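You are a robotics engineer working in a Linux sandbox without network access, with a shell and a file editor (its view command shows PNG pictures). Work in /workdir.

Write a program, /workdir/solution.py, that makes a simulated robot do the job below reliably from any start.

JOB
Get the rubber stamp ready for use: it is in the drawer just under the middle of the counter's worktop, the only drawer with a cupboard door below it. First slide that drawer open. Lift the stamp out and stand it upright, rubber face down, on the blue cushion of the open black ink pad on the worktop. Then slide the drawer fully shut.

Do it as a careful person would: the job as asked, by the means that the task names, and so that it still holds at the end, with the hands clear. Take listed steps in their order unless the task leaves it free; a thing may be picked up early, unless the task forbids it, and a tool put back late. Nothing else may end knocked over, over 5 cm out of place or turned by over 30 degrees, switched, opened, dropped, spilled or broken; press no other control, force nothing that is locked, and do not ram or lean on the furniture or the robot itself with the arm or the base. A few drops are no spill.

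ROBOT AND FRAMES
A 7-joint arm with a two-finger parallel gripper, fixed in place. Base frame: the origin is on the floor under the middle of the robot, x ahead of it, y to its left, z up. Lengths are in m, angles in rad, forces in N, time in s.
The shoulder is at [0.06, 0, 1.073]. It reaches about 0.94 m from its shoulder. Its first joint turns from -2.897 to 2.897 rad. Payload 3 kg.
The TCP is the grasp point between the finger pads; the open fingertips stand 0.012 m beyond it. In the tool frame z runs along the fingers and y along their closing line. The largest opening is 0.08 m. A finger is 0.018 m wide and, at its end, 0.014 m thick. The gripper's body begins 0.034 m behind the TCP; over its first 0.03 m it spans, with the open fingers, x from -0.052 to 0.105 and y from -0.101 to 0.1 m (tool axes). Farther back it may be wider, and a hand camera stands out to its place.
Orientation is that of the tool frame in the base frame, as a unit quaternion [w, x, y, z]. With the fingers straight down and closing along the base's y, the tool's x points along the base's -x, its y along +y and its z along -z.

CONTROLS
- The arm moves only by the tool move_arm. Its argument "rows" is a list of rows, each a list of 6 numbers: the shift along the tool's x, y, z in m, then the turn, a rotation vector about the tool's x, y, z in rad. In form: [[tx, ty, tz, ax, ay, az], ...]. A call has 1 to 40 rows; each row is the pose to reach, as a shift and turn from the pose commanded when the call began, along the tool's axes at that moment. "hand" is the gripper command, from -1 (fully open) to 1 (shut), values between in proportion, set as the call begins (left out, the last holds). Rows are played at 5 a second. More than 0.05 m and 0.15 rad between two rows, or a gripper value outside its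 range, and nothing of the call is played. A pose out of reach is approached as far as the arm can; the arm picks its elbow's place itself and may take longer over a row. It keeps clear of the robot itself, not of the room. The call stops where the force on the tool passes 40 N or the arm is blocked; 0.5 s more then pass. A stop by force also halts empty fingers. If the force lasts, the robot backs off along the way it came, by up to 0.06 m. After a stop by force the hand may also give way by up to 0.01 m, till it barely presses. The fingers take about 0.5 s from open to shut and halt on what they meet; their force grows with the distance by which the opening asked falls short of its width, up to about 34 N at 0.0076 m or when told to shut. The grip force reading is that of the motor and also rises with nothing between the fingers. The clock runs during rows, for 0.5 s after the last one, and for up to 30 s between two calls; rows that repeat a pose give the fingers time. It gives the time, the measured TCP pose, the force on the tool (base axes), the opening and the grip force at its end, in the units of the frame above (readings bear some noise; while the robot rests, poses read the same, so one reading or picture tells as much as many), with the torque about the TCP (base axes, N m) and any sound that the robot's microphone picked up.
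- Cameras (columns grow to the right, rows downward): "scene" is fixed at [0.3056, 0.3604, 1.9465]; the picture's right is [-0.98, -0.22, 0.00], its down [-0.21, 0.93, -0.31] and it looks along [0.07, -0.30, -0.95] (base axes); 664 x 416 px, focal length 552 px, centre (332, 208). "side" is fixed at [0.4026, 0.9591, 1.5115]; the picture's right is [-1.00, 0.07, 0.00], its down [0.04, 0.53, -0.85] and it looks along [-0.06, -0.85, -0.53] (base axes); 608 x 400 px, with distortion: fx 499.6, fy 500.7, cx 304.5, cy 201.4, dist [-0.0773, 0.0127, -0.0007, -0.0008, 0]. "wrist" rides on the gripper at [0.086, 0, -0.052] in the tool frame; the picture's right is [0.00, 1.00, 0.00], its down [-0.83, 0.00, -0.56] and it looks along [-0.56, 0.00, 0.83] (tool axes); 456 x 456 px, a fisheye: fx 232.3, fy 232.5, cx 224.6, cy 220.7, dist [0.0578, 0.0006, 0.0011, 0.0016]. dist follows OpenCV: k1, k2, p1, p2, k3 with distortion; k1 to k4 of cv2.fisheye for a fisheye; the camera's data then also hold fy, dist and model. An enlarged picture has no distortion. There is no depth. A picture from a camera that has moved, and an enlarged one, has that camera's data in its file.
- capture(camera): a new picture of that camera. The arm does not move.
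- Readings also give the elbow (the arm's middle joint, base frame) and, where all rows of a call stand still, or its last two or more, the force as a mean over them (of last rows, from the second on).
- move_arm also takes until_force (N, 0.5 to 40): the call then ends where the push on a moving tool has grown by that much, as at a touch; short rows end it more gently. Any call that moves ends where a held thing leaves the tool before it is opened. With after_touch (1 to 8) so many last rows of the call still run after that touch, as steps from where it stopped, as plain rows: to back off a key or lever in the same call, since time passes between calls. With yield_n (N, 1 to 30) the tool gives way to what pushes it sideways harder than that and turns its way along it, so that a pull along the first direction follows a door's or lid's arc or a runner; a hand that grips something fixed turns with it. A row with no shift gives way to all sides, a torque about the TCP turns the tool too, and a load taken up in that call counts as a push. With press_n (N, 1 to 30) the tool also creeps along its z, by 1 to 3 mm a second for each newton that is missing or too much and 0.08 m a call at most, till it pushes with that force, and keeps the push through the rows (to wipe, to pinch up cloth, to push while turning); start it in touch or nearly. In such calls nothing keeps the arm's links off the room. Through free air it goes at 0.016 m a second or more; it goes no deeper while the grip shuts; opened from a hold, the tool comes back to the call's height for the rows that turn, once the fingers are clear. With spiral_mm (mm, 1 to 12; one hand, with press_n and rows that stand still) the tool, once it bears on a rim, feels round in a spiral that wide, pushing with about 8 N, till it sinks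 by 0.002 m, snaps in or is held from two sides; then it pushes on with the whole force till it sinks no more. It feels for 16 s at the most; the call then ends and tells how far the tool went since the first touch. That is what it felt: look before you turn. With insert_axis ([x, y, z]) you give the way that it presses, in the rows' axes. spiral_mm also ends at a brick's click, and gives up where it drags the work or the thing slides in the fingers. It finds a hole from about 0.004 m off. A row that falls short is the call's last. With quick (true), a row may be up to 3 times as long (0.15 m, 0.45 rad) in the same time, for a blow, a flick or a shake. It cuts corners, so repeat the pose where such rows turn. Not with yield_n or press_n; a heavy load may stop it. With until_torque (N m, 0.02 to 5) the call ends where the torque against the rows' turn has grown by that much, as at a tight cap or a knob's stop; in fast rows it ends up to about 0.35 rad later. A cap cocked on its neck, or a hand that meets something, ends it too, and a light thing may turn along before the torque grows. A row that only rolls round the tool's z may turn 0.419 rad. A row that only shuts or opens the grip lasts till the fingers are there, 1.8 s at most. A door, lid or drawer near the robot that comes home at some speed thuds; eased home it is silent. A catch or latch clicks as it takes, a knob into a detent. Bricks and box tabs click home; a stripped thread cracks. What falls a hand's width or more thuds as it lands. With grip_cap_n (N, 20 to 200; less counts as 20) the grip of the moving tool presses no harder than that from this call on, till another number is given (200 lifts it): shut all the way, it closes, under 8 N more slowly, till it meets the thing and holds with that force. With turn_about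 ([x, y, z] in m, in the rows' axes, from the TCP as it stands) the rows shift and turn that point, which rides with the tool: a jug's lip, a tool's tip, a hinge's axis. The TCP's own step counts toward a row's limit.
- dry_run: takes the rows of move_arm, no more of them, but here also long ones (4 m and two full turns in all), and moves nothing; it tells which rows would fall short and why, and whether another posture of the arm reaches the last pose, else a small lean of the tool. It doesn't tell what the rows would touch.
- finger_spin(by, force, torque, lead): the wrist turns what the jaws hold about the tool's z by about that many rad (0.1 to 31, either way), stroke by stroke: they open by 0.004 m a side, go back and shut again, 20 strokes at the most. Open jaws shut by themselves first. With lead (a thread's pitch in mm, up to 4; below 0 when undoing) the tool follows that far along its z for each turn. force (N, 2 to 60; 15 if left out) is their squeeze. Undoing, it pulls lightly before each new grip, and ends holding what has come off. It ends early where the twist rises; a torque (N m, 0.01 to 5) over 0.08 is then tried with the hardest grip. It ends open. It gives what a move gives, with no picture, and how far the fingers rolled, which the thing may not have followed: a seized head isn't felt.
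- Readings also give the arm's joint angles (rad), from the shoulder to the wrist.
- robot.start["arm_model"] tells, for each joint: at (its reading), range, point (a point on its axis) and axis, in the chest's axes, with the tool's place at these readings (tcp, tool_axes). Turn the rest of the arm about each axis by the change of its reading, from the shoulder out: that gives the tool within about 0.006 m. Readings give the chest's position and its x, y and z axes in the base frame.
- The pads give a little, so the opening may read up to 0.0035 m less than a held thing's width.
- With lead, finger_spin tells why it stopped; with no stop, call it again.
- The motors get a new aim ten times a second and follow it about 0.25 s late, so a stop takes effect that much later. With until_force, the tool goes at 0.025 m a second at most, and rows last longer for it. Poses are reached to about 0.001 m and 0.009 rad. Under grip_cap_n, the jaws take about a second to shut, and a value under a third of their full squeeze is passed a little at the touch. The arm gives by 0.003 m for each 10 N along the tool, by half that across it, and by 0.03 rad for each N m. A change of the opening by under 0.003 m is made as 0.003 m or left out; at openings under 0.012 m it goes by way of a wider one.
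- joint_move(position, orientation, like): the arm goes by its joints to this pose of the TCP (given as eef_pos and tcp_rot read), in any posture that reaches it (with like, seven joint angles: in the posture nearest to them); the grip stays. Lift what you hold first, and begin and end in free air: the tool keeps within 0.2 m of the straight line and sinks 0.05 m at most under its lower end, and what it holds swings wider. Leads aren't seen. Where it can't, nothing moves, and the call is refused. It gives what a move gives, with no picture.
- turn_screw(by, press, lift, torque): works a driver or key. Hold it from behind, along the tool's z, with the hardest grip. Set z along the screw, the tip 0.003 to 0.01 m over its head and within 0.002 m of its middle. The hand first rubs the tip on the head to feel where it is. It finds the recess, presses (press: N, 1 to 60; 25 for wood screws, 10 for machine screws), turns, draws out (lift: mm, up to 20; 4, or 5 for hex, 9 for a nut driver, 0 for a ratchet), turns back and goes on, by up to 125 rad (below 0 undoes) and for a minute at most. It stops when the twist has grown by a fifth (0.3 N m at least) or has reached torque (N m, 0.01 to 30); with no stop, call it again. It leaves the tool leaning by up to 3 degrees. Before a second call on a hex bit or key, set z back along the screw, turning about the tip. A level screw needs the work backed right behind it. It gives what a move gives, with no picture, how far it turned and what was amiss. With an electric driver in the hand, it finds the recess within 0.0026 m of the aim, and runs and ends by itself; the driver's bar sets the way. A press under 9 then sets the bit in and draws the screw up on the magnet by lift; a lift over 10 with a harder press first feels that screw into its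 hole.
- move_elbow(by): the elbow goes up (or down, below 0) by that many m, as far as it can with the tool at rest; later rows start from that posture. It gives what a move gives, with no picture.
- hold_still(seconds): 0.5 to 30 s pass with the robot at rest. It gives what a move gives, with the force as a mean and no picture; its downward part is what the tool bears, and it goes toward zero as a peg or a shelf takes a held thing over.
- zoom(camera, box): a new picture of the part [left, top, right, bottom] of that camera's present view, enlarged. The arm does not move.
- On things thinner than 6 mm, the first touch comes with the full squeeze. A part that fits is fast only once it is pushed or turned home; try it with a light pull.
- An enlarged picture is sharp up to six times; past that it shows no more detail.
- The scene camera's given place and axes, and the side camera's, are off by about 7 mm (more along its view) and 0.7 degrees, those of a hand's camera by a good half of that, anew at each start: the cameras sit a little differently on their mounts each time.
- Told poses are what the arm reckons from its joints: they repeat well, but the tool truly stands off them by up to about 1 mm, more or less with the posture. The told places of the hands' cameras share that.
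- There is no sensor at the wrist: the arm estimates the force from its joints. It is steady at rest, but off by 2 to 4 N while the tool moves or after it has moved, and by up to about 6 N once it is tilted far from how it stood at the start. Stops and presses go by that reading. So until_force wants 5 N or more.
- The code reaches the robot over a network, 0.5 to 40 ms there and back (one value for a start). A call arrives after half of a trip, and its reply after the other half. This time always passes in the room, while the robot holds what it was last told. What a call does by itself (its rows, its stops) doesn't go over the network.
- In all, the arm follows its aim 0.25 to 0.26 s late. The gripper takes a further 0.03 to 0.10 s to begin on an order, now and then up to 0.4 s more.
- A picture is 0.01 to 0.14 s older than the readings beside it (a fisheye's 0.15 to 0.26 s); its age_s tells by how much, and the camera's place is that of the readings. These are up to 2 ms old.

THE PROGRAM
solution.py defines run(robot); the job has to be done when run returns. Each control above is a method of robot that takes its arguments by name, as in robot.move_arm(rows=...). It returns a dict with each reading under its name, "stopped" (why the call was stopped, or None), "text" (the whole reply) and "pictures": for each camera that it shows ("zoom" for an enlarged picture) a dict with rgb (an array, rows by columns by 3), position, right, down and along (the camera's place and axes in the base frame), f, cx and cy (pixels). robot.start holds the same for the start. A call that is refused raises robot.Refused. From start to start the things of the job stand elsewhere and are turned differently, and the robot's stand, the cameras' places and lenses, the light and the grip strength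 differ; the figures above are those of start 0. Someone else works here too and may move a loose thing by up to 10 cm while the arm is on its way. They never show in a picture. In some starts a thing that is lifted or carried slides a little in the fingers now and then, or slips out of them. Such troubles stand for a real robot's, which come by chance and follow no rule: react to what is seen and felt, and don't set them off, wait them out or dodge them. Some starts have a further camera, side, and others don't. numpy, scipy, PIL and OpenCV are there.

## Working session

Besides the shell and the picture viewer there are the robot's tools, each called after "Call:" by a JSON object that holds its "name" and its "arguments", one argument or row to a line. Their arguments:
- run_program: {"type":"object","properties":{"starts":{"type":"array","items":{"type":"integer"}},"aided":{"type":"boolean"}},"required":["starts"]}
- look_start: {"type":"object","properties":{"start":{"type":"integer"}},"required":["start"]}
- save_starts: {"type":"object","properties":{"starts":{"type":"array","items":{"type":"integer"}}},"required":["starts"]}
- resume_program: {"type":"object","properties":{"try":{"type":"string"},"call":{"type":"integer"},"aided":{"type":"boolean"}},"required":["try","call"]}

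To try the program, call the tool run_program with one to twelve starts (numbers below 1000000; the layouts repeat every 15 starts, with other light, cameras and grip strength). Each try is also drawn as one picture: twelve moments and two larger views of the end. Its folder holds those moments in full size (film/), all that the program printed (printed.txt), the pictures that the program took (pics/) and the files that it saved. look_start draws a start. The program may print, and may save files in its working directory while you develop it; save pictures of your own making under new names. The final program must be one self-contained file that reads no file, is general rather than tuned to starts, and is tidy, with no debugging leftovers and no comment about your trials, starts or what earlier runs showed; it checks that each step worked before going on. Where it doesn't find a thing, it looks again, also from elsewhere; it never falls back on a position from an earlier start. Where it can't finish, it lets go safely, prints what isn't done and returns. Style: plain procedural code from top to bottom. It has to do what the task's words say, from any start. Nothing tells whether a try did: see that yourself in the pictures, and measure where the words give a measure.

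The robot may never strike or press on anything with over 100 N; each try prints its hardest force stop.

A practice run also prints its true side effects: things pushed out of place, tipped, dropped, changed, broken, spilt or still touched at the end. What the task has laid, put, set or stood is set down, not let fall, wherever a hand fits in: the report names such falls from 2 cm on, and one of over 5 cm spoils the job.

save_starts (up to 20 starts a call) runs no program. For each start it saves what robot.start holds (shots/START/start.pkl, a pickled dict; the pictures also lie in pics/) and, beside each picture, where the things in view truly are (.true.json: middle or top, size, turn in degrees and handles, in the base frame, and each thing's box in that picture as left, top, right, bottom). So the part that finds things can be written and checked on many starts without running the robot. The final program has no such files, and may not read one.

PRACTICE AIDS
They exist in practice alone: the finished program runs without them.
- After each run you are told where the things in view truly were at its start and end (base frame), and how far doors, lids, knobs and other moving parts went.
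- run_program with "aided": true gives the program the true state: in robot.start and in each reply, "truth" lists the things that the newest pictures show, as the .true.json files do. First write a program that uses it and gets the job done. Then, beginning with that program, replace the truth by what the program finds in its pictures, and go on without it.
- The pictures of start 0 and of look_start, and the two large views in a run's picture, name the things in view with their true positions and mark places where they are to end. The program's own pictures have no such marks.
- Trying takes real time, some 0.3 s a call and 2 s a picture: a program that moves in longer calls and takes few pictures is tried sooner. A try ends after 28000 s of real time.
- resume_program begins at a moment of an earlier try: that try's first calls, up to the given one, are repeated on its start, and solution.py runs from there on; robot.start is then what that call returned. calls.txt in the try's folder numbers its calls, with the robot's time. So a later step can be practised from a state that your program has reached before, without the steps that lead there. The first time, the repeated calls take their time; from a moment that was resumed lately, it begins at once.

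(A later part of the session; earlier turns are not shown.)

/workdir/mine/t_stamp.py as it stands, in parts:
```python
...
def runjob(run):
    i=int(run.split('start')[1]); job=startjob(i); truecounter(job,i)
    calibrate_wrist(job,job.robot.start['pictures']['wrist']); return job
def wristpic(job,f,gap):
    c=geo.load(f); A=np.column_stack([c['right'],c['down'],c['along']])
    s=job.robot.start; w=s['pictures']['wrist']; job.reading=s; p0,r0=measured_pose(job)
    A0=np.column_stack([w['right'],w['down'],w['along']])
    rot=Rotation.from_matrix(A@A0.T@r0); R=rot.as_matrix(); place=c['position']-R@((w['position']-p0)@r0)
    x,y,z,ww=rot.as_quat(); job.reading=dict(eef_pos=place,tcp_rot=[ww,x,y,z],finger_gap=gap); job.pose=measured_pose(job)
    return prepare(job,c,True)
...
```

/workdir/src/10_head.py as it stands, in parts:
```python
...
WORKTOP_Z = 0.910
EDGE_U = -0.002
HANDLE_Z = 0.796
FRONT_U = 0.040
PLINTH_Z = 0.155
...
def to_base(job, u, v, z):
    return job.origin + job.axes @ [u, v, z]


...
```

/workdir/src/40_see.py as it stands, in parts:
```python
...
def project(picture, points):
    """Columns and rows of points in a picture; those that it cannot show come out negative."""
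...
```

```bash
cd /workdir && cat src/70_stamp.py src/90_run.py; cat mine/common.py; cat mine/build.sh
```

```text
# ---------------------------------------------------------------- moving the stamp

def search(job, see, spots):
    """Look for a thing with the cameras as they are, then from over one spot of the counter after another."""
    for spot in [None, *spots]:
        if spot is not None:
            u, v = spot
            stances = product((0, 0.1, 0.2), (0, 0.7, -0.7, 1.5, -1.5))
            if not view_from(job, [(to_base(job, u - back, v, 1.1), job.axes @ pointing(yaw, 0.1 + back))
                                   for back, yaw in stances]):
                continue
        found = see()
        if found:
            return found
    return None


def spot_cushion(job):
    """The cushion as the wrist camera sees it, or failing that, one of the fixed cameras."""
    for camera in ["wrist", *(name for name in job.robot.start["pictures"] if name != "wrist")]:
        cushion = see_cushion(job, look(job, camera))
        if cushion:
            return cushion
    return None


def find_stamp(job):
    spots = [(-0.2, 0), (-0.28, 0), (-0.12, 0.1), (-0.12, -0.1)]
    if job.stamp_near is not None:
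        spots.insert(0, to_counter(job, job.stamp_near)[:2])
    stamp = search(job, lambda: see_stamp(job, look(job), job.stamp_near), spots)
    if stamp is None:
        raise Setback("the stamp is nowhere to be seen")
    return stamp


def find_cushion(job):
    cushion = search(job, lambda: spot_cushion(job), [(0.15, -0.3), (0.15, 0), (0.15, -0.55), (0.15, 0.3)])
    if cushion is None:
        raise Setback("the ink pad is nowhere to be seen")
    return cushion


def apart(first, second):
    """Distance and angle between two poses."""
    return np.linalg.norm(first[0] - second[0]), np.linalg.norm(turn_between(first[1], second[1]))


def like(stamp, other):
    """The stamp's pose or its twin, half a turn about its stem, whichever is nearer to the other."""
    twins = [(stamp[0], stamp[1] @ turn(half * UP)) for half in (0, np.pi)]
    return min(twins, key=lambda twin: apart(twin, other)[1])


def pick_up(job, stamp, move):
    """Grasp the stamp as planned, looking twice on the way down, and lift it."""
    set_jaws(job, move.grasp.width + 0.03 * (1 if move.grasp.width > 0.02 else 0.65))
    swing_to(job, move.posture)
    planned, tool = stamp, grip_pose(stamp, move.grasp)
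    for stage in 0, 1:
        seen = see_stamp(job, look(job), job.stamp_near)
        if seen is None and stage == 1:
            raise Setback("the stamp isn't under the hand")
        stamp = like(seen or stamp, stamp)
        shift, twist = apart(stamp, planned)
        if shift > 0.03 or twist > 0.4:
            raise Setback("the stamp has moved")
        place, rot = grip_pose(stamp, move.grasp)
        down = way_down(job, place, tool[1] if upright(stamp) else rot)
        go_through(job, down[stage:2], 0.03)
    if not go(job, *down[2], step=0.005, until_force=8):
        raise Setback("the hand met something on its way to the stamp")
    if abs(set_jaws(job, 0) - move.grasp.width) > 0.005:
        raise Setback("the fingers missed the stamp")
    job.grasp = grasp_between(stamp, job.pose, move.grasp.width)
    truth_log(job, "gripped")  #DBG
    go_through(job, down[1::-1], 0.02)


def check_grasp(job, picture):
    """See how the stamp sits in the fingers now."""
    rot = job.pose[1] @ job.grasp.rot.T
    guess = job.pose[0] - rot @ job.grasp.place, rot
    view = rays_around(job, picture, guess[0] + rot @ STAMP_MIDDLE)
    stamp, overlap = fit_stamp(picture, view, guess, np.array([0.003, 0.003, 0.003, 0.08, 0.08, 0.15]))
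    log("inhand", apart(stamp, guess), overlap)  #DBG
    if overlap > 0.7:
        job.grasp = grasp_between(stamp, job.pose, job.grasp.width)


def carry(job, targets):
    """Carry the held stamp to just over the target that the arm reaches best, and give that target."""
    ways = []
    for target in targets:
        place, rot = grip_pose(target, job.grasp)
        lower = way_down(job, place, rot)
        risen = np.r_[job.pose[0][:2], max(job.pose[0][2], CARRY_Z)], job.pose[1]
        ways.append([job.pose, risen, *way_across(job, risen, lower[0]), (place + 0.02 * UP, rot), (place, rot)])
    places, rots = map(np.array, zip(*(fill_in(way, [3, 6, 6, 4, 1]) for way in ways)))
    merits = follow(job, np.tile(job.reading["joint angles"], (len(ways), 1)), places, rots, job.opening)
    log("carry", merits)  #DBG
    if merits.max() == 0:
        return None
    go_through(job, ways[merits.argmax()][1:-1], 0.02)
    return targets[merits.argmax()]


def hover_over_cushion(job, target):
    """Bring the held stamp over the cushion, wherever that is by now; None if it can't be done."""
    for _ in range(4):
        target = carry(job, [target, (target[0], turn(np.pi * UP) @ target[1])])
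        if target is None:
            return None
        picture = look(job)
        check_grasp(job, picture)
        cushion = see_cushion(job, picture)
        if cushion is None:
            go_through(job, [(job.pose[0] + 0.08 * UP, job.pose[1])])
        seen = cushion or spot_cushion(job)
        if seen is None:
            return None
        target = like(cushion_targets(seen)[0], target)
        shift, twist = apart(grip_pose(target, job.grasp), job.pose)
        if cushion and shift < 0.035 and twist < 0.35:
            return target
    return None


def set_down(job, target):
    """Lower the held stamp till it bears on its support, let it go and draw back."""
    place, rot = grip_pose(target, job.grasp)
    go_through(job, [(place + 0.012 * UP, rot)], 0.005)
    go(job, place - 0.008 * UP, step=0.001, until_force=6)
    if job.reading["finger_gap"] < job.grasp.width / 2:
        raise Setback("the stamp slipped out")
    log("setdown", job.pose[0] - place)  #DBG
    truth_log(job, "down")  #DBG
    let_go(job)


def let_go(job):
    """Open the fingers and take the hand up to carrying height."""
    narrow = job.reading["finger_gap"] < 0.024 and job.pose[0][2] < CARRY_Z - 0.02
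    set_jaws(job, max(job.reading["finger_gap"], 0.036 if narrow else 0.06))
    if job.grasp:
        job.stamp_near, job.grasp = job.pose[0], None
    if job.pose[0][2] < CARRY_Z - 0.005:
        go_through(job, way_down(job, *job.pose)[1::-1], 0.02)


def free_hand(job):
    """After a setback: set down what is still held, where there is something to bear it, and let go."""
    if job.grasp and job.reading["finger_gap"] > job.grasp.width / 2:
        rot = job.pose[1] @ job.grasp.rot.T
        target = carry(job, drawer_targets(job, rot, 45))
        if target:
            return set_down(job, target)
        go(job, np.r_[job.pose[0][:2], DRAWER_FLOOR_Z + 0.018], step=0.003, until_force=6)
    let_go(job)


def stands_on(stamp, cushion):
    """Whether the stamp is upright with the whole of its rubber face on the cushion."""
    corners = [stamp[0] + stamp[1] @ [x, y, 0] for x, y in np.array(list(product((-1, 1), repeat=2))) * RUBBER_HALF]
    over = np.abs((corners - cushion[0]) @ turn(cushion[1] * UP))
    log("stands", over.max(0), stamp[1][2, 2])  #DBG
    return upright(stamp) and (over < [*(CUSHION_SIZE / 2 - 0.006), 0.016]).all()


def stamp_to_cushion(job):
    """Move the stamp, grasp by grasp, till it is seen to stand on the cushion."""
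    for _ in range(10):
        stamp = find_stamp(job)
        job.stamp_near = stamp[0]
        cushion = find_cushion(job)
        truth_log(job, "round", stamp, cushion)  #DBG
        if stands_on(stamp, cushion):
            return
        move = next_move(job, stamp, cushion)
        log("MOVE", to_counter(job, move.target[0]), move.target[1][2, 2], move.worth, move.grasp.width, move.posture)  #DBG
        try:
            pick_up(job, stamp, move)
            if move.target[0][2] > WORKTOP_Z:
                target = hover_over_cushion(job, move.target)
            else:
                target = carry(job, [move.target])
                check_grasp(job, look(job))
            if target is None:
                raise Setback("there is no way to the place for the stamp")
            set_down(job, target)
        except Setback as setback:
            print(f"Trying again: {setback}")
            free_hand(job)
    raise Setback("the stamp keeps going astray")


# ---------------------------------------------------------------- the job

def run(robot):
    job = SimpleNamespace(robot=robot, opening=0.0, bar_z=HANDLE_Z, camera_shift=np.zeros(3), grasp=None, stamp_near=None)
    job.shoulder = np.array(robot.start["chest position"]) + robot.start["arm_model"]["point"][0]
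    note(job, robot.start)
    calibrate_wrist(job, robot.start["pictures"]["wrist"])
    steps = [("find the drawer", find_drawer), ("open the drawer", open_drawer),
             ("stand the stamp on the cushion", stamp_to_cushion), ("shut the drawer", shut_drawer)]
    for i, (_, step) in enumerate(steps):
        try:
            step(job)
            truth_log(job, _)  #DBG
        except (Setback, robot.Refused) as setback:
            print(f"Stopped: {setback}. Not done: {', '.join(name for name, _ in steps[i:])}.")
            return
    print("The stamp stands on the cushion and the drawer is shut.")
import sys,time,pickle,glob,json; sys.path.insert(0,'/workdir/mine')
from lay import LAY
from sheet import sheet
import geo
for f in sorted(glob.glob('/workdir/src/*.py')): exec(open(f).read())
np.set_printoptions(precision=3,suppress=True,linewidth=200)
def log(*a): pass
def startjob(i):
    st=pickle.load(open(f'/workdir/shots/{i}/start.pkl','rb'))
    job=SimpleNamespace(robot=SimpleNamespace(start=st),camera_shift=np.zeros(3),opening=0.0,bar_z=HANDLE_Z)
    job.shoulder=np.array([.06,0,1.073]); note(job,st); return job
def truecounter(job,i):
    L=LAY[i%15]; job.origin=L['h']*[1,1,0]; job.axes=np.column_stack([L['n'],L['v'],UP])
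cat src/10_head.py mine/dbg.py src/[2-9]*.py > solution.py
```

```bash
cd /workdir && ls runs/014_start9 runs/014_start9/pics runs/014_start9/film; cut -c1-260 runs/014_start9/log.txt | grep -v '^  fit' | head -120
```

```text
runs/014_start9:
calls.txt
film
film.png
log.txt
pics
printed.txt
solution.py

runs/014_start9/film:
00_0s.png
01_12s.png
02_27s.png
03_33s.png
04_49s.png
05_66s.png
06_79s.png
07_90s.png
08_106s.png
09_113s.png
10_127s.png
11_145s.png

runs/014_start9/pics:
000_scene.json
000_scene.png
000_side.json
000_side.png
000_wrist.json
000_wrist.png
006_wrist.json
006_wrist.png
012_wrist.json
012_wrist.png
033_wrist.json
033_wrist.png
039_wrist.json
039_wrist.png
040_wrist.json
040_wrist.png
041_wrist.json
041_wrist.png
049_wrist.json
049_wrist.png
052_wrist.json
052_wrist.png
057_wrist.json
057_wrist.png
066_wrist.json
066_wrist.png
069_wrist.json
069_wrist.png
074_wrist.json
074_wrist.png
075_wrist.json
075_wrist.png
076_wrist.json
076_wrist.png
083_wrist.json
083_wrist.png
087_wrist.json
087_wrist.png
092_wrist.json
092_wrist.png
100_wrist.json
100_wrist.png
104_wrist.json
104_wrist.png
108_wrist.json
108_wrist.png
109_wrist.json
109_wrist.png
110_wrist.json
110_wrist.png
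calib [-0.001  0.     0.002] 0.7806
swing 0.0400 [ 0.087 -0.479  0.165  2.711  0.92   0.492 -1.268]
jm [0.459 0.109 1.099] [ 0.141 -0.498  0.058  2.529  0.239  1.006 -0.187] -> t=4.0 [0.4596, 0.1088, 1.0988] F=[-1.1, 0.6, 0.0] gap=0.0799 q=[0.147, -0.499, 0.052, 2.531, 0.236, 1.004, -0.187]  
jm [0.473 0.13  1.09 ] [ 0.123 -0.492  0.094  2.589  0.466  0.835 -0.547] -> t=5.2 [0.4733, 0.1309, 1.0901] F=[-0.7, 1.2, -0.3] gap=0.0799 q=[0.138, -0.49, 0.082, 2.59, 0.459, 0.831, -0.541]  
jm [0.486 0.134 1.082] [ 0.105 -0.485  0.129  2.65   0.693  0.663 -0.907] -> t=6.4 [0.4862, 0.1329, 1.0818] F=[0.8, 1.4, 0.4] gap=0.0799 q=[0.12, -0.485, 0.113, 2.651, 0.681, 0.658, -0.899]  
jm [0.495 0.12  1.07 ] [ 0.087 -0.479  0.165  2.711  0.92   0.492 -1.268] -> t=7.7 [0.4949, 0.1201, 1.0695] F=[-0.1, 1.5, -1.3] gap=0.0799 q=[0.099, -0.476, 0.152, 2.71, 0.92, 0.49, -1.265]  
handle 0.4020 0.4699 0.0935
counter [0.379 0.572 0.   ] 44.6000
swing 0.0400 [ 1.125 -0.602  0.113  2.844 -0.615  0.366  0.978]
jm [0.449 0.209 1.068] [ 0.355 -0.508  0.142  2.744  0.536  0.459 -0.704] -> t=12.2 [0.4486, 0.209, 1.0678] F=[-0.2, 2.1, -0.5] gap=0.0799 q=[0.353, -0.508, 0.145, 2.742, 0.541, 0.463, -0.709]  
jm [0.385 0.289 1.068] [ 0.612 -0.539  0.133  2.777  0.153  0.428 -0.143] -> t=13.8 [0.3846, 0.2888, 1.0687] F=[-1.7, 1.7, -0.3] gap=0.0799 q=[0.609, -0.539, 0.134, 2.775, 0.159, 0.429, -0.147]  
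jm [0.301 0.354 1.07 ] [ 0.868 -0.571  0.123  2.811 -0.231  0.397  0.418] -> t=15.3 [0.3016, 0.3536, 1.0695] F=[1.2, 1.4, -1.1] gap=0.0799 q=[0.853, -0.571, 0.14, 2.812, -0.206, 0.393, 0.398]  
jm [0.201 0.397 1.07 ] [ 1.125 -0.602  0.113  2.844 -0.615  0.366  0.978] -> t=16.8 [0.2008, 0.397, 1.0704] F=[0.9, 0.3, -0.1] gap=0.0799 q=[1.093, -0.607, 0.152, 2.847, -0.578, 0.358, 0.955]  
handle 0.0030 0.4535 0.1432
counter [0.374 0.571 0.   ] 44.8000
TRUE counter [9.595 8.219] 0.2000
pull 0.4357 [0.   0.   0.   0.   0.   0.31 0.   0.   0.   0.   0.   0.31 0.   0.   0.   0.   0.   0.31] (np.float64(-0.01), np.float64(-1.05)) [ 1.499  0.707 -0.16   2.384 -2.536  1.464  1.623]
swing 0.0400 [ 1.499  0.707 -0.16   2.384 -2.536  1.464  1.623]
jm [0.231 0.386 0.971] [ 1.195 -0.279  0.074  2.731 -1.068  0.635  1.122] -> t=21.9 [0.2317, 0.3869, 0.9716] F=[-0.3, 1.8, -1.0] gap=0.0799 q=[1.148, -0.279, 0.12, 2.731, -1.051, 0.623, 1.114]  
jm [0.285 0.389 0.906] [ 1.296  0.05  -0.004  2.615 -1.557  0.911  1.289] -> t=23.3 [0.2854, 0.3891, 0.9062] F=[-0.4, 0.4, -1.8] gap=0.0799 q=[1.185, 0.047, 0.106, 2.616, -1.562, 0.915, 1.288]  
jm [0.323 0.434 0.857] [ 1.398  0.378 -0.082  2.499 -2.047  1.188  1.456] -> t=24.7 [0.323, 0.4342, 0.8572] F=[-0.4, -1.4, -0.3] gap=0.0799 q=[1.351, 0.379, -0.035, 2.499, -2.051, 1.203, 1.452]  
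jm [0.302 0.502 0.796] [ 1.499  0.707 -0.16   2.384 -2.536  1.464  1.623] -> t=26.1 [0.3022, 0.502, 0.7957] F=[-0.1, 0.1, -2.0] gap=0.0799 q=[1.454, 0.703, -0.122, 2.384, -2.552, 1.48, 1.606]  
jaws 0.0500 {} -> t=27.4 [0.3023, 0.5015, 0.7959] F=[-0.1, -0.4, -1.6] gap=0.0502 q=[1.454, 0.703, -0.122, 2.386, -2.553, 1.482, 1.606]  
go [0.374 0.571 0.796] {'until_force': 12} -> t=32.0 [0.374, 0.571, 0.7965] F=[-0.7, -0.5, 0.5] gap=0.0502 q=[1.377, 0.803, -0.178, 2.1, -2.644, 1.295, 1.567]  
jaws 0 {'yield_n': 6} -> t=33.3 [0.374, 0.5709, 0.7954] F=[-1.2, -0.6, 0.3] gap=0.0112 q=[1.377, 0.806, -0.178, 2.1, -2.644, 1.295, 1.567]  
slide 0.1500 -> t=37.2 [0.2688, 0.4654, 0.7957] F=[3.8, 0.4, -3.4] gap=0.0112 q=[1.48, 0.67, -0.072, 2.508, -2.489, 1.573, 1.625]  
jaws 0.0400 {} -> t=39.0 [0.2688, 0.4654, 0.7957] F=[-0.8, -0.9, -1.7] gap=0.0403 q=[1.478, 0.67, -0.072, 2.508, -2.491, 1.573, 1.625]  
go [0.236 0.508 0.796] {'until_force': 12} -> t=41.7 [0.2338, 0.5075, 0.7966] F=[-1.0, -1.8, -1.0] gap=0.0403 q=[1.464, 0.939, 0.192, 1.801, -1.375, 1.813, 1.204]  
jaws 0 {'yield_n': 6} -> t=43.1 [0.2335, 0.5076, 0.7955] F=[0.0, -1.2, -1.2] gap=0.0116 q=[1.464, 0.941, 0.192, 1.799, -1.375, 1.813, 1.204]  
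slide 0.4357 -> t=49.2 [0.0327, 0.3062, 0.7958] F=[4.6, -1.2, -3.0] gap=0.0116 q=[1.663, 0.836, 0.445, 2.194, -0.918, 1.927, 1.644]  
jaws 0.0500 {} -> t=51.0 [0.0328, 0.3062, 0.7958] F=[0.2, -2.1, -3.0] gap=0.0505 q=[1.663, 0.836, 0.445, 2.194, -0.918, 1.927, 1.644]  
go [0.004 0.314 0.796] {} -> t=51.9 [0.002, 0.3143, 0.7966] F=[-0.3, -0.3, -2.9] gap=0.0505 q=[1.71, 0.867, 0.461, 2.117, -0.88, 1.97, 1.635]  
go [0.004 0.314 0.876] {} -> t=53.0 [0.003, 0.3138, 0.8765] F=[-1.4, -1.1, -3.4] gap=0.0505 q=[1.665, 0.641, 0.534, 2.232, -0.829, 2.023, 1.543]  
stamp None None None 0.7000
swing 0.0000 [ 1.055 -0.328  0.139  2.367  0.006  1.008  0.403]
jm [0.048 0.331 0.898] [ 1.512  0.399  0.435  2.266 -0.62   1.769  1.258] -> t=54.3 [0.0475, 0.3313, 0.8979] F=[-1.3, -0.2, -3.3] gap=0.0505 q=[1.499, 0.401, 0.449, 2.265, -0.623, 1.772, 1.258]  
jm [0.09  0.365 0.932] [ 1.36   0.157  0.336  2.299 -0.412  1.515  0.973] -> t=55.5 [0.0897, 0.3651, 0.932] F=[-1.8, -0.3, -0.3] gap=0.0505 q=[1.283, 0.164, 0.414, 2.297, -0.422, 1.522, 0.986]  
jm [0.148 0.408 0.996] [ 1.207 -0.086  0.238  2.333 -0.203  1.262  0.688] -> t=56.6 [0.1479, 0.4078, 0.9966] F=[0.3, -0.2, -1.8] gap=0.0505 q=[1.131, -0.086, 0.314, 2.332, -0.195, 1.264, 0.682]  
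jm [0.232 0.43  1.1  ] [ 1.055 -0.328  0.139  2.367  0.006  1.008  0.403] -> t=57.7 [0.2326, 0.4306, 1.1006] F=[-0.2, 1.1, -1.1] gap=0.0505 q=[1.042, -0.328, 0.15, 2.365, 0.01, 1.009, 0.396]  
stamp [0.435 0.511 0.82 ] [0.    0.001 1.   ] -122.9994 0.9243
cushion [0.662 0.416 0.924] -5.2000 0.9694
TRUE round [0.436, 0.516, 0.798] [[0.436, 0.516, 0.82]] 58.0000 0 [0.062, 0.032, 0.078] knob in tool [-174.802  -83.075  299.906]
TRUE pad [0.672, 0.421, 0.924] 174.0000 (array([0.662, 0.416, 0.924]), np.float64(-0.09075712110370526))
stands [0.26  0.106 0.165] 1.0000
MOVE [-0.16   0.     0.759] 1.0000 0.0113 0.0300 [ 1.052 -0.093 -0.017  2.475 -2.132  0.557 -0.699]
jaws 0.0600 {} -> t=66.0 [0.2323, 0.4307, 1.1001] F=[-0.4, 1.1, -1.0] gap=0.0604 q=[1.04, -0.326, 0.152, 2.365, 0.007, 1.009, 0.4]  
swing 0.0400 [ 1.052 -0.093 -0.017  2.475 -2.132  0.557 -0.699]
jm [0.308 0.421 1.086] [ 1.043 -0.268  0.11   2.393 -0.528  0.896  0.125] -> t=67.5 [0.3079, 0.4215, 1.0855] F=[0.0, 0.2, -0.3] gap=0.0604 q=[1.021, -0.267, 0.131, 2.393, -0.524, 0.892, 0.12]  
jm [0.354 0.43  1.08 ] [ 1.046 -0.209  0.068  2.42  -1.063  0.783 -0.15 ] -> t=69.0 [0.3535, 0.43, 1.0795] F=[-1.3, -0.9, -0.9] gap=0.0604 q=[1.012, -0.209, 0.099, 2.421, -1.054, 0.777, -0.155]  
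jm [0.369 0.446 1.062] [ 1.049 -0.151  0.025  2.448 -1.598  0.67  -0.425] -> t=70.4 [0.3693, 0.446, 1.0619] F=[0.0, -0.1, -0.5] gap=0.0604 q=[1.049, -0.15, 0.026, 2.447, -1.6, 0.672, -0.426]  
jm [0.362 0.453 1.025] [ 1.052 -0.093 -0.017  2.475 -2.132  0.557 -0.699] -> t=71.9 [0.3625, 0.4522, 1.0249] F=[-1.1, 0.0, -0.2] gap=0.0604 q=[1.009, -0.093, 0.026, 2.475, -2.129, 0.553, -0.7]  
stamp [0.437 0.52  0.82 ] [ 0.001 -0.001  1.   ] -121.9682 0.9501
go [0.359 0.456 1.025] {} -> t=73.3 [0.3591, 0.4563, 1.0249] F=[-1.1, -0.6, -0.9] gap=0.0604 q=[1.014, -0.089, 0.033, 2.471, -2.115, 0.56, -0.709]  
go [0.404 0.501 0.84 ] {} -> t=75.2 [0.4042, 0.5022, 0.8397] F=[-1.5, -1.1, -0.2] gap=0.0604 q=[1.021, 0.489, 0.038, 2.21, -2.412, 0.784, -0.339]  
stamp [0.436 0.518 0.82 ] [ 0.001 -0.     1.   ] 58.2545 0.9459
go [0.403 0.499 0.84 ] {} -> t=76.7 [0.4025, 0.4994, 0.8399] F=[-1.8, -0.7, -0.5] gap=0.0604 q=[1.021, 0.482, 0.038, 2.22, -2.414, 0.785, -0.337]  
go [0.434 0.517 0.823] {'until_force': 8} -> t=78.8 [0.4343, 0.5176, 0.8231] F=[-0.7, 0.5, -1.5] gap=0.0604 q=[0.991, 0.583, 0.03, 2.093, -2.443, 0.752, -0.342]  
jaws 0 {} -> t=80.2 [0.4342, 0.5177, 0.8232] F=[-0.6, 0.5, -1.5] gap=0.0304 q=[0.991, 0.583, 0.03, 2.093, -2.443, 0.752, -0.342]  
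TRUE gripped [0.435, 0.517, 0.799] [[0.434, 0.518, 0.821]] 58.0000 1 [0.062, 0.032, 0.078] knob in tool [-1.553 -1.161  1.131]
TRUE pad [0.672, 0.421, 0.924] 174.0000 None
go [0.403 0.499 0.84 ] {} -> t=81.1 [0.4027, 0.4995, 0.8397] F=[0.0, -0.5, -1.1] gap=0.0304 q=[1.014, 0.482, 0.044, 2.22, -2.419, 0.785, -0.335]  
go [0.359 0.456 1.025] {} -> t=83.7 [0.3588, 0.4557, 1.0246] F=[-0.1, 0.0, -1.0] gap=0.0304 q=[0.993, -0.091, 0.054, 2.473, -2.119, 0.557, -0.703]  
carry [0.815]
go [0.359 0.456 1.025] {} -> t=84.4 [0.3589, 0.456, 1.0247] F=[-0.2, 0.0, -0.8] gap=0.0304 q=[0.993, -0.089, 0.054, 2.471, -2.121, 0.559, -0.702]  
go [0.293 0.466 1.025] {} -> t=86.2 [0.2926, 0.4662, 1.0248] F=[0.4, -1.0, -3.4] gap=0.0304 q=[1.141, 0.0, 0.255, 2.388, -1.386, 1.136, -0.84]  
go [0.227 0.477 1.025] {} -> t=87.9 [0.2265, 0.4767, 1.0249] F=[0.1, 0.4, -2.9] gap=0.0304 q=[1.257, 0.257, 0.344, 2.033, -0.977, 1.677, -0.695]  
go [0.259 0.459 0.843] {} -> t=90.5 [0.2586, 0.4598, 0.8428] F=[-1.1, -0.4, -2.2] gap=0.0304 q=[1.272, 0.583, 0.229, 2.053, -1.101, 1.466, -0.431]  
inhand (np.float64(0.0008833492690005544), np.float64(0.018437247702848103)) 0.9400
go [0.26  0.459 0.834] {} -> t=91.6 [0.2596, 0.4589, 0.834] F=[-1.0, -0.8, -1.9] gap=0.0304 q=[1.262, 0.592, 0.229, 2.054, -1.101, 1.44, -0.431]  
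go [0.26  0.459 0.814] {'until_force': 6} -> t=95.0 [0.2598, 0.4595, 0.8233] F=[-1.0, 0.2, -0.2] gap=0.0304 q=[1.264, 0.62, 0.225, 2.044, -1.108, 1.435, -0.417] stopped in row 14: the force on the tool changed by as much as was asked; the commanded pose now li
setdown [0.    0.001 0.001]
TRUE down [0.26, 0.459, 0.799] [[0.26, 0.46, 0.821]] 0.0000 1 [0.062, 0.032, 0.078] knob in tool [-2.091 -0.542  0.955]
TRUE pad [0.672, 0.421, 0.924] 174.0000 None
jaws 0.0600 {} -> t=96.4 [0.2598, 0.4595, 0.8233] F=[-1.0, 0.2, -0.3] gap=0.0601 q=[1.264, 0.62, 0.225, 2.044, -1.108, 1.435, -0.417]  
go [0.228 0.477 0.841] {} -> t=97.6 [0.2286, 0.4761, 0.8406] F=[0.3, -0.6, -2.2] gap=0.0601 q=[1.302, 0.613, 0.258, 2.0, -1.056, 1.499, -0.435]  
go [0.228 0.477 1.025] {} -> t=100.1 [0.2277, 0.4756, 1.0247] F=[0.0, 0.1, -0.8] gap=0.0601 q=[1.267, 0.244, 0.323, 2.039, -0.962, 1.656, -0.709]  
stamp [0.264 0.458 0.82 ] [-0. -0.  1.] 179.8202 0.9477
cushion [0.681 0.42  0.924] -6.2000 0.9959
TRUE round [0.26, 0.459, 0.798] [[0.26, 0.459, 0.82]] 0.0000 0 [0.062, 0.032, 0.078] knob in tool [-168.151   -0.263  122.764]
TRUE pad [0.672, 0.421, 0.924] 174.0000 (array([0.681, 0.42 , 0.924]), np.float64(-0.10821041362364847))
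stands [0.449 0.024 0.165] 1.0000
MOVE [ 0.111 -0.324  0.924] 1.0000 0.9946 0.0300 [ 1.166 -0.083 -0.015  2.292 -0.002  0.932  0.37 ]
jaws 0.0600 {} -> t=105.9 [0.2277, 0.4757, 1.0245] F=[-0.2, 0.1, -0.7] gap=0.0601 q=[1.267, 0.246, 0.323, 2.039, -0.963, 1.658, -0.707]  
swing 0.0400 [ 1.166 -0.083 -0.015  2.292 -0.002  0.932  0.37 ]
jm [0.231 0.454 1.003] [ 1.242  0.164  0.239  2.102 -0.723  1.476 -0.438] -> t=107.0 [0.232, 0.4538, 1.0032] F=[-0.8, -0.6, -3.0] gap=0.0601 q=[1.187, 0.166, 0.295, 2.101, -0.73, 1.482, -0.431]  
jm [0.233 0.447 0.995] [ 1.217  0.082  0.154  2.166 -0.482  1.295 -0.168] -> t=108.1 [0.2332, 0.4468, 0.9953] F=[-0.2, 0.8, -1.2] gap=0.0601 q=[1.112, 0.082, 0.258, 2.166, -0.489, 1.293, -0.161]  
jm [0.241 0.451 1.003] [ 1.191 -0.     0.07   2.229 -0.242  1.113  0.101] -> t=109.2 [0.2407, 0.4506, 1.0024] F=[-1.2, 0.7, -0.6] gap=0.0601 q=[1.045, 0.003, 0.216, 2.225, -0.241, 1.121, 0.101]  
jm [0.264 0.458 1.025] [ 1.166 -0.083 -0.015  2.292 -0.002  0.932  0.37 ] -> t=110.3 [0.2646, 0.4585, 1.0254] F=[-0.1, 3.0, -1.1] gap=0.0601 q=[1.175, -0.079, -0.023, 2.286, -0.002, 0.937, 0.374]  
stamp [0.259 0.457 0.82 ] [0.001 0.001 1.   ] -179.8128 0.9621
go [0.259 0.457 1.025] {} -> t=112.9 [0.2591, 0.4561, 1.0248] F=[0.0, 2.0, -1.6] gap=0.0601 q=[1.176, -0.096, -0.016, 2.309, -0.005, 0.925, 0.38]  
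go [0.259 0.457 0.864] {} -> t=114.7 [0.2601, 0.4563, 0.8637] F=[-0.7, 0.9, 0.6] gap=0.0601 q=[1.148, 0.218, 0.01, 2.409, -0.007, 0.513, 0.38]  
stamp [0.261 0.461 0.82 ] [ 0.001 -0.     1.   ] -179.4120 0.9426
go [0.261 0.461 0.864] {} -> t=116.3 [0.2616, 0.4612, 0.8632] F=[-0.5, -0.2, -0.2] gap=0.0601 q=[1.148, 0.229, 0.01, 2.393, -0.009, 0.517, 0.382]  
go [0.261 0.461 0.824] {'until_force': 8} -> t=118.7 [0.2612, 0.4612, 0.8236] F=[-0.9, 0.6, 0.3] gap=0.0601 q=[1.145, 0.328, 0.014, 2.386, -0.014, 0.424, 0.387]  
jaws 0 {} -> t=120.0 [0.2612, 0.4612, 0.8236] F=[-0.9, 0.5, 0.1] gap=0.0294 q=[1.145, 0.328, 0.014, 2.386, -0.014, 0.424, 0.387]  
TRUE gripped [0.259, 0.459, 0.799] [[0.259, 0.459, 0.82]] 0.0000 0 [0.062, 0.032, 0.078] knob in tool [2.994 0.461 4.022]
TRUE pad [0.672, 0.421, 0.924] 174.0000 None
go [0.261 0.461 0.864] {} -> t=121.2 [0.2613, 0.4606, 0.8635] F=[-1.7, 1.7, -0.3] gap=0.0294 q=[1.138, 0.227, 0.021, 2.393, -0.012, 0.518, 0.386]  
go [0.261 0.461 1.025] {} -> t=123.5 [0.2612, 0.4599, 1.0248] F=[1.3, 2.2, -2.7] gap=0.0294 q=[1.11, -0.084, 0.047, 2.295, 0.003, 0.927, 0.374]  
carry [1. 1.]
go [0.261 0.461 1.025] {} -> t=124.3 [0.2614, 0.4599, 1.0245] F=[1.4, 2.2, -2.6] gap=0.0294 q=[1.11, -0.084, 0.047, 2.295, 0.003, 0.927, 0.374]  
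go [0.5   0.527 1.027] {} -> t=127.4 [0.4994, 0.5272, 1.0269] F=[0.4, 1.2, -1.0] gap=0.0294 q=[0.969, 0.464, -0.115, 1.539, 0.061, 1.14, 0.119]  
go [0.681 0.42  1.029] {} -> t=130.3 [0.6809, 0.4197, 1.0291] F=[-1.7, 1.5, -0.3] gap=0.0294 q=[0.693, 0.717, -0.154, 1.127, 0.105, 1.302, -0.12]  
go [0.681 0.42  1.009] {} -> t=131.3 [0.6812, 0.4197, 1.0091] F=[0.0, 2.5, -1.8] gap=0.0294 q=[0.693, 0.724, -0.15, 1.164, 0.105, 1.255, -0.122]  
inhand (np.float64(0.001460691007307797), np.float64(0.03255969042100331)) 0.9321
cushion [0.673 0.42  0.924] -6.2000 0.9959
go [0.673 0.42  1.002] {} -> t=133.3 [0.6733, 0.4207, 1.0021] F=[2.3, 1.2, 0.4] gap=0.0294 q=[0.716, 0.703, -0.162, 1.218, 0.091, 1.225, -0.075]  
go [0.673 0.42  0.982] {'until_force': 6} -> t=137.9 [0.6737, 0.4214, 0.9883] F=[0.6, 1.6, 0.2] gap=0.0294 q=[0.735, 0.719, -0.192, 1.234, 0.119, 1.199, -0.089] stopped in row 20: the force on the tool changed by as much as was asked; the commanded pose now li
setdown [ 0.001  0.001 -0.002]
TRUE down [0.671, 0.419, 0.963] [[0.671, 0.419, 0.985]] -9.0000 1 [0.062, 0.032, 0.078] knob in tool [ 3.604 -0.288  3.297]
TRUE pad [0.673, 0.421, 0.924] 174.0000 None
jaws 0.0600 {} -> t=139.2 [0.6737, 0.4214, 0.9883] F=[0.9, 1.6, -0.4] gap=0.0604 q=[0.735, 0.719, -0.192, 1.234, 0.119, 1.199, -0.089]  
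go [0.673 0.422 1.028] {} -> t=140.2 [0.6729, 0.4217, 1.0282] F=[1.1, 1.7, -1.2] gap=0.0604 q=[0.731, 0.693, -0.19, 1.175, 0.11, 1.283, -0.084]  
go [0.673 0.422 1.028] {} -> t=140.9 [0.6728, 0.4216, 1.0281] F=[1.2, 1.8, -0.8] gap=0.0604 q=[0.731, 0.693, -0.19, 1.173, 0.11, 1.283, -0.084]  
stamp [0.672 0.419 0.984] [ 0.002 -0.007  1.   ] 172.2479 0.9358
cushion [0.673 0.42  0.924] -6.2000 0.9860
TRUE round [0.671, 0.418, 0.963] [[0.671, 0.418, 0.985]] -9.0000 0 [0.062, 0.032, 0.078] knob in tool [ 4.197 -1.093 43.307]
TRUE pad [0.673, 0.421, 0.924] 174.0000 (array([0.673, 0.42 , 0.924]), np.float64(-0.10821041362364847))
stands [0.03  0.015 0.002] 1.0000
jaws 0.0500 {} -> t=144.6 [0.6728, 0.4216, 1.0281] F=[1.3, 1.9, -0.9] gap=0.0505 q=[0.731, 0.693, -0.19, 1.173, 0.11, 1.283, -0.084]  
```

```bash
cd /workdir && cat mine/lay.py mine/geo.py mine/t_edge.py mine/t_stamp.py mine/sheet.py; ls runs
```

```text
import json,glob,numpy as np
LAY=[]
for s in range(15):
    T={}
    for f in glob.glob(f'/workdir/shots/{s}/pics/*.true.json'):
        for t in json.load(open(f))['things']:
            T[t['name']+('T' if 'top' in t else '')]=t
    d=T['left counter cupboard drawer']; n=-np.array(d['axis']); n/=np.linalg.norm(n)
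    LAY.append(dict(h=np.array(d['handles'][0]),n=n,v=np.cross([0,0,1],n),pad=np.array(T['ink padT']['top']),yaw=T['ink padT']['yaw']))
import json, numpy as np, cv2
def load(path):
    c=json.load(open(path[:-4]+'.json'))
    c={k:(np.array(v) if isinstance(v,list) else v) for k,v in c.items()}
    c['rgb']=cv2.imread(path)[:,:,::-1].copy()
    return c
def ray(c,px):
    px=np.atleast_2d(np.array(px,float))
    K=np.array([[c['f'],0,c['cx']],[0,c.get('fy',c['f']),c['cy']],[0,0,1]])
    if c.get('model')=='fisheye': n=cv2.fisheye.undistortPoints(px[:,None],K,np.array(c['dist']))[:,0]
    else: n=cv2.undistortPoints(px[:,None],K,np.array(c.get('dist',np.zeros(5)),float))[:,0]
    return c['along']+n[:,:1]*c['right']+n[:,1:]*c['down']
def hit(c,px,axis,val):
    d=ray(c,px); t=(val-c['position'][axis])/d[:,axis]
    return c['position']+t[:,None]*d
def project(c,X):
    X=np.asarray(X,float); d=X-c['position']
    x,y,z=d@c['right'],d@c['down'],d@c['along']
    k=c.get('dist'); fy=c.get('fy',c['f'])
    if c.get('model')=='fisheye':
        r=np.hypot(x,y)+1e-12; t=np.arctan2(r,z); t2=t*t
        s=t*(1+t2*(k[0]+t2*(k[1]+t2*(k[2]+t2*k[3]))))/r; a,b=x*s,y*s; ok=t<1.02
    else:
        a,b=x/np.maximum(z,1e-6),y/np.maximum(z,1e-6); ok=(z>0)&(a*a+b*b<2.5)
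        if k is not None:
            r2=np.minimum(a*a+b*b,4); s=1+r2*(k[0]+r2*(k[1]+r2*k[4]))
            a,b=a*s+2*k[2]*a*b+k[3]*(r2+2*a*a),b*s+k[2]*(r2+2*b*b)+2*k[3]*a*b
    return np.where(ok,c['cx']+c['f']*a,-9),np.where(ok,c['cy']+fy*b,-9)
def ortho(c,o,a,b,ra,rb,res):
    A,B=np.meshgrid(np.arange(*ra,res),np.arange(*rb,res))
    u,v=project(c,np.array(o)+A[...,None]*np.array(a)+B[...,None]*np.array(b))
    return cv2.remap(c['rgb'],u.astype(np.float32),v.astype(np.float32),cv2.INTER_LINEAR)
exec(open('mine/common.py').read())
for i in range(60):
    job=startjob(i); P=job.robot.start['pictures']; L=LAY[i%15]
    pics=[prepare(job,P[k],k=='wrist') for k in ('scene','wrist')]
    H=np.radians(np.arange(-180,180,1.5)); D=np.arange(0.2,1.0,0.008)
    t=time.time(); a,d,V=find_counter(job,pics,H,D)
    ta=heading(L['n']); td=L['h']@L['n']+EDGE_U
    far=(np.abs(H-ta)>0.15)[:,None]|(np.abs(D-td)>0.05)[None]
    print(i,'%.1f %.0f  best %.0f other %.0f  %.1fs'%(np.degrees(a-ta),1000*(d-td),V.max(),V[far].max(),time.time()-t), end=' | ' if i%3<2 else '\n')
exec(open('mine/common.py').read())
import re,ast
def runjob(run):
    i=int(run.split('start')[1]); job=startjob(i); truecounter(job,i)
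    calibrate_wrist(job,job.robot.start['pictures']['wrist']); return job
def wristpic(job,f,gap):
    c=geo.load(f); A=np.column_stack([c['right'],c['down'],c['along']])
    s=job.robot.start; w=s['pictures']['wrist']; job.reading=s; p0,r0=measured_pose(job)
    A0=np.column_stack([w['right'],w['down'],w['along']])
    rot=Rotation.from_matrix(A@A0.T@r0); R=rot.as_matrix(); place=c['position']-R@((w['position']-p0)@r0)
    x,y,z,ww=rot.as_quat(); job.reading=dict(eef_pos=place,tcp_rot=[ww,x,y,z],finger_gap=gap); job.pose=measured_pose(job)
    return prepare(job,c,True)
if __name__=='__main__':
  for run in sys.argv[1:]:
    job=runjob(run); L=[l for l in open(run+'/log.txt') if l.startswith('STAMP')]
    job.opening=float([l for l in open(run+'/log.txt') if l.startswith('slide')][0].split()[1])
    F=sorted(glob.glob(run+'/pics/*wrist.png'))[1:]; pad=LAY[int(run.split('start')[1])%15]
    print(run,job.camera_shift)
    for l,f in zip(L,F):
        tag=l.split()[1]
        if 'None' in l.split()[2]: continue
        T=ast.literal_eval(l[l.index('{'):l.index('}')+1]); held=tag in('gripped','lifted','carried','over','down')
        p=wristpic(job,f,0.03 if held else 0.08); t=time.time()
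        true=(np.array([*T['centre'][:2],T['foot_top_z'][0]]),turn(np.radians(T['yaw'])*UP))
        out=''
        if tag in('gripped','down','lifted'): continue
        if held:
            guess=(true[0]+[.003,-.003,.002],turn([.08,-.08,.15])@true[1])
            pose,o=fit_stamp(p,rays_around(job,p,guess[0]+guess[1]@STAMP_MIDDLE),guess,np.array([.004,.004,.004,.15,.15,.3])); out='iou %.2f'%o
        else:
            got=[]; log=lambda *a: got.append(a)
            pose=see_stamp(job,p,true[0]); out='iou %.2f next %.2f'%(got[-1][-1],([0,0]+sorted(g[-1] for g in got[:-1]))[-2])
        if pose is not None:
            out+=' knob %s foot %s tilt %.1f yaw %.1f'%(np.round(1000*(pose[0]+pose[1]@KNOB-true[0]-KNOB),1),np.round(1000*(pose[0]-true[0])),np.degrees(np.arccos(pose[1][2,2])),(np.degrees(heading(pose[1][:,0]))-T['yaw']+90)%180-90)
        else: out+=' NONE'
        t=time.time()-t
        got=[]; log=lambda *a: got.append(a); c=see_cushion(job,p)
        print('  %-8s'%tag,out,'%.1fs'%t,'| pad %.2f'%got[-1][-1], '' if c is None else '%s %.0f'%(np.round(1000*(c[0]-pad['pad'])[:2]),(np.degrees(c[1])-pad['yaw']+90)%180-90))
import sys, cv2, numpy as np
def sheet(out, files, cols=3, w=600, h=None):
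    ims=[]
    for f in files:
        im=cv2.imread(f) if isinstance(f,str) else f
        H=h or w
        s=min(w/im.shape[1],H/im.shape[0])
        im=cv2.resize(im,None,fx=s,fy=s,interpolation=cv2.INTER_CUBIC if s>1 else cv2.INTER_AREA)
        c=np.zeros((H,w,3),np.uint8); c[:im.shape[0],:im.shape[1]]=im[:H,:w]
        if isinstance(f,str): cv2.putText(c,f.replace('runs/','').replace('/pics/',' ')[:-4],(4,16),0,0.5,(0,255,255),1)
        ims.append(c)
    while len(ims)%cols: ims.append(np.zeros_like(ims[0]))
    cv2.imwrite(out,np.vstack([np.hstack(ims[i:i+cols]) for i in range(0,len(ims),cols)]))
if __name__=='__main__':
    sheet(sys.argv[1],sys.argv[4:],int(sys.argv[2]),int(sys.argv[3]))
002_start1
003_start0
004_start0
004_start9
005_start1
005_start2
005_start3
005_start4
005_start5
005_start9
006_start10
006_start11
006_start12
006_start13
006_start14
006_start6
006_start7
006_start8
007_start2
010_start0
011_start11
011_start9
012_start0
012_start11
012_start7
013_start0
013_start1
013_start2
013_start3
013_start4
013_start5
013_start6
013_start7
014_start6
014_start8
014_start9
```

```bash
cd /workdir && cat > mine/t_fine.py <<'EOF'
exec(open('mine/t_stamp.py').read().split("if __name__")[0])
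def overlay(job,p,scale=3):
    im=cv2.resize(p['rgb'][:,:,::-1],None,fx=scale,fy=scale,interpolation=cv2.INTER_CUBIC)
    for (u,z,col) in [(EDGE_U,WORKTOP_Z,(0,0,255)),(EDGE_U,0.87,(0,255,0)),(FRONT_U,PLINTH_Z,(255,0,0)),(0,HANDLE_Z,(255,0,255))]:
        P=np.array([to_base(job,u,v,z) for v in np.arange(-1,1,0.04)]); c,r=project(p,P)
        for x,y in zip(c,r):
            if x>0: cv2.circle(im,(int((x+.5)*scale),int((y+.5)*scale)),1,col,-1)
    return im
if __name__=='__main__':
    run=sys.argv[1]; job=runjob(run); print(job.camera_shift)
    F=sorted(glob.glob(run+'/pics/*wrist.png')); p=wristpic(job,F[int(sys.argv[2])],0.08)
    cv2.imwrite('/tmp/o.png',overlay(job,p))
EOF
python mine/t_fine.py runs/014_start9 2; cat runs/014_start9/pics/012_wrist.json; tail -5 runs/014_start9/log.txt | cut -c1-200
```

```text
[-0.001  0.     0.002]
{"position": [0.1297, 0.3269, 1.0593], "right": [-0.7002, 0.714, -0.0017], "down": [0.2249, 0.2227, 0.9487], "along": [0.6776, 0.6638, -0.3164], "f": 232.3, "cx": 224.6, "cy": 220.7, "fy": 232.5, "dist": [0.0578, 0.0006, 0.0011, 0.0016], "model": "fisheye", "age_s": 0.181}TRUE round [0.671, 0.418, 0.963] [[0.671, 0.418, 0.985]] -9.0000 0 [0.062, 0.032, 0.078] knob in tool [ 4.197 -1.093 43.307]
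TRUE pad [0.673, 0.421, 0.924] 174.0000 (array([0.673, 0.42 , 0.924]), np.float64(-0.10821041362364847))
stands [0.03  0.015 0.002] 1.0000
jaws 0.0500 {} -> t=144.6 [0.6728, 0.4216, 1.0281] F=[1.3, 1.9, -0.9] gap=0.0505 q=[0.731, 0.693, -0.19, 1.173, 0.11, 1.283, -0.084]  
swing -0.0015 [ 1.665  0.641  0.534  2.232 -0.829  2.023  1.543]
```

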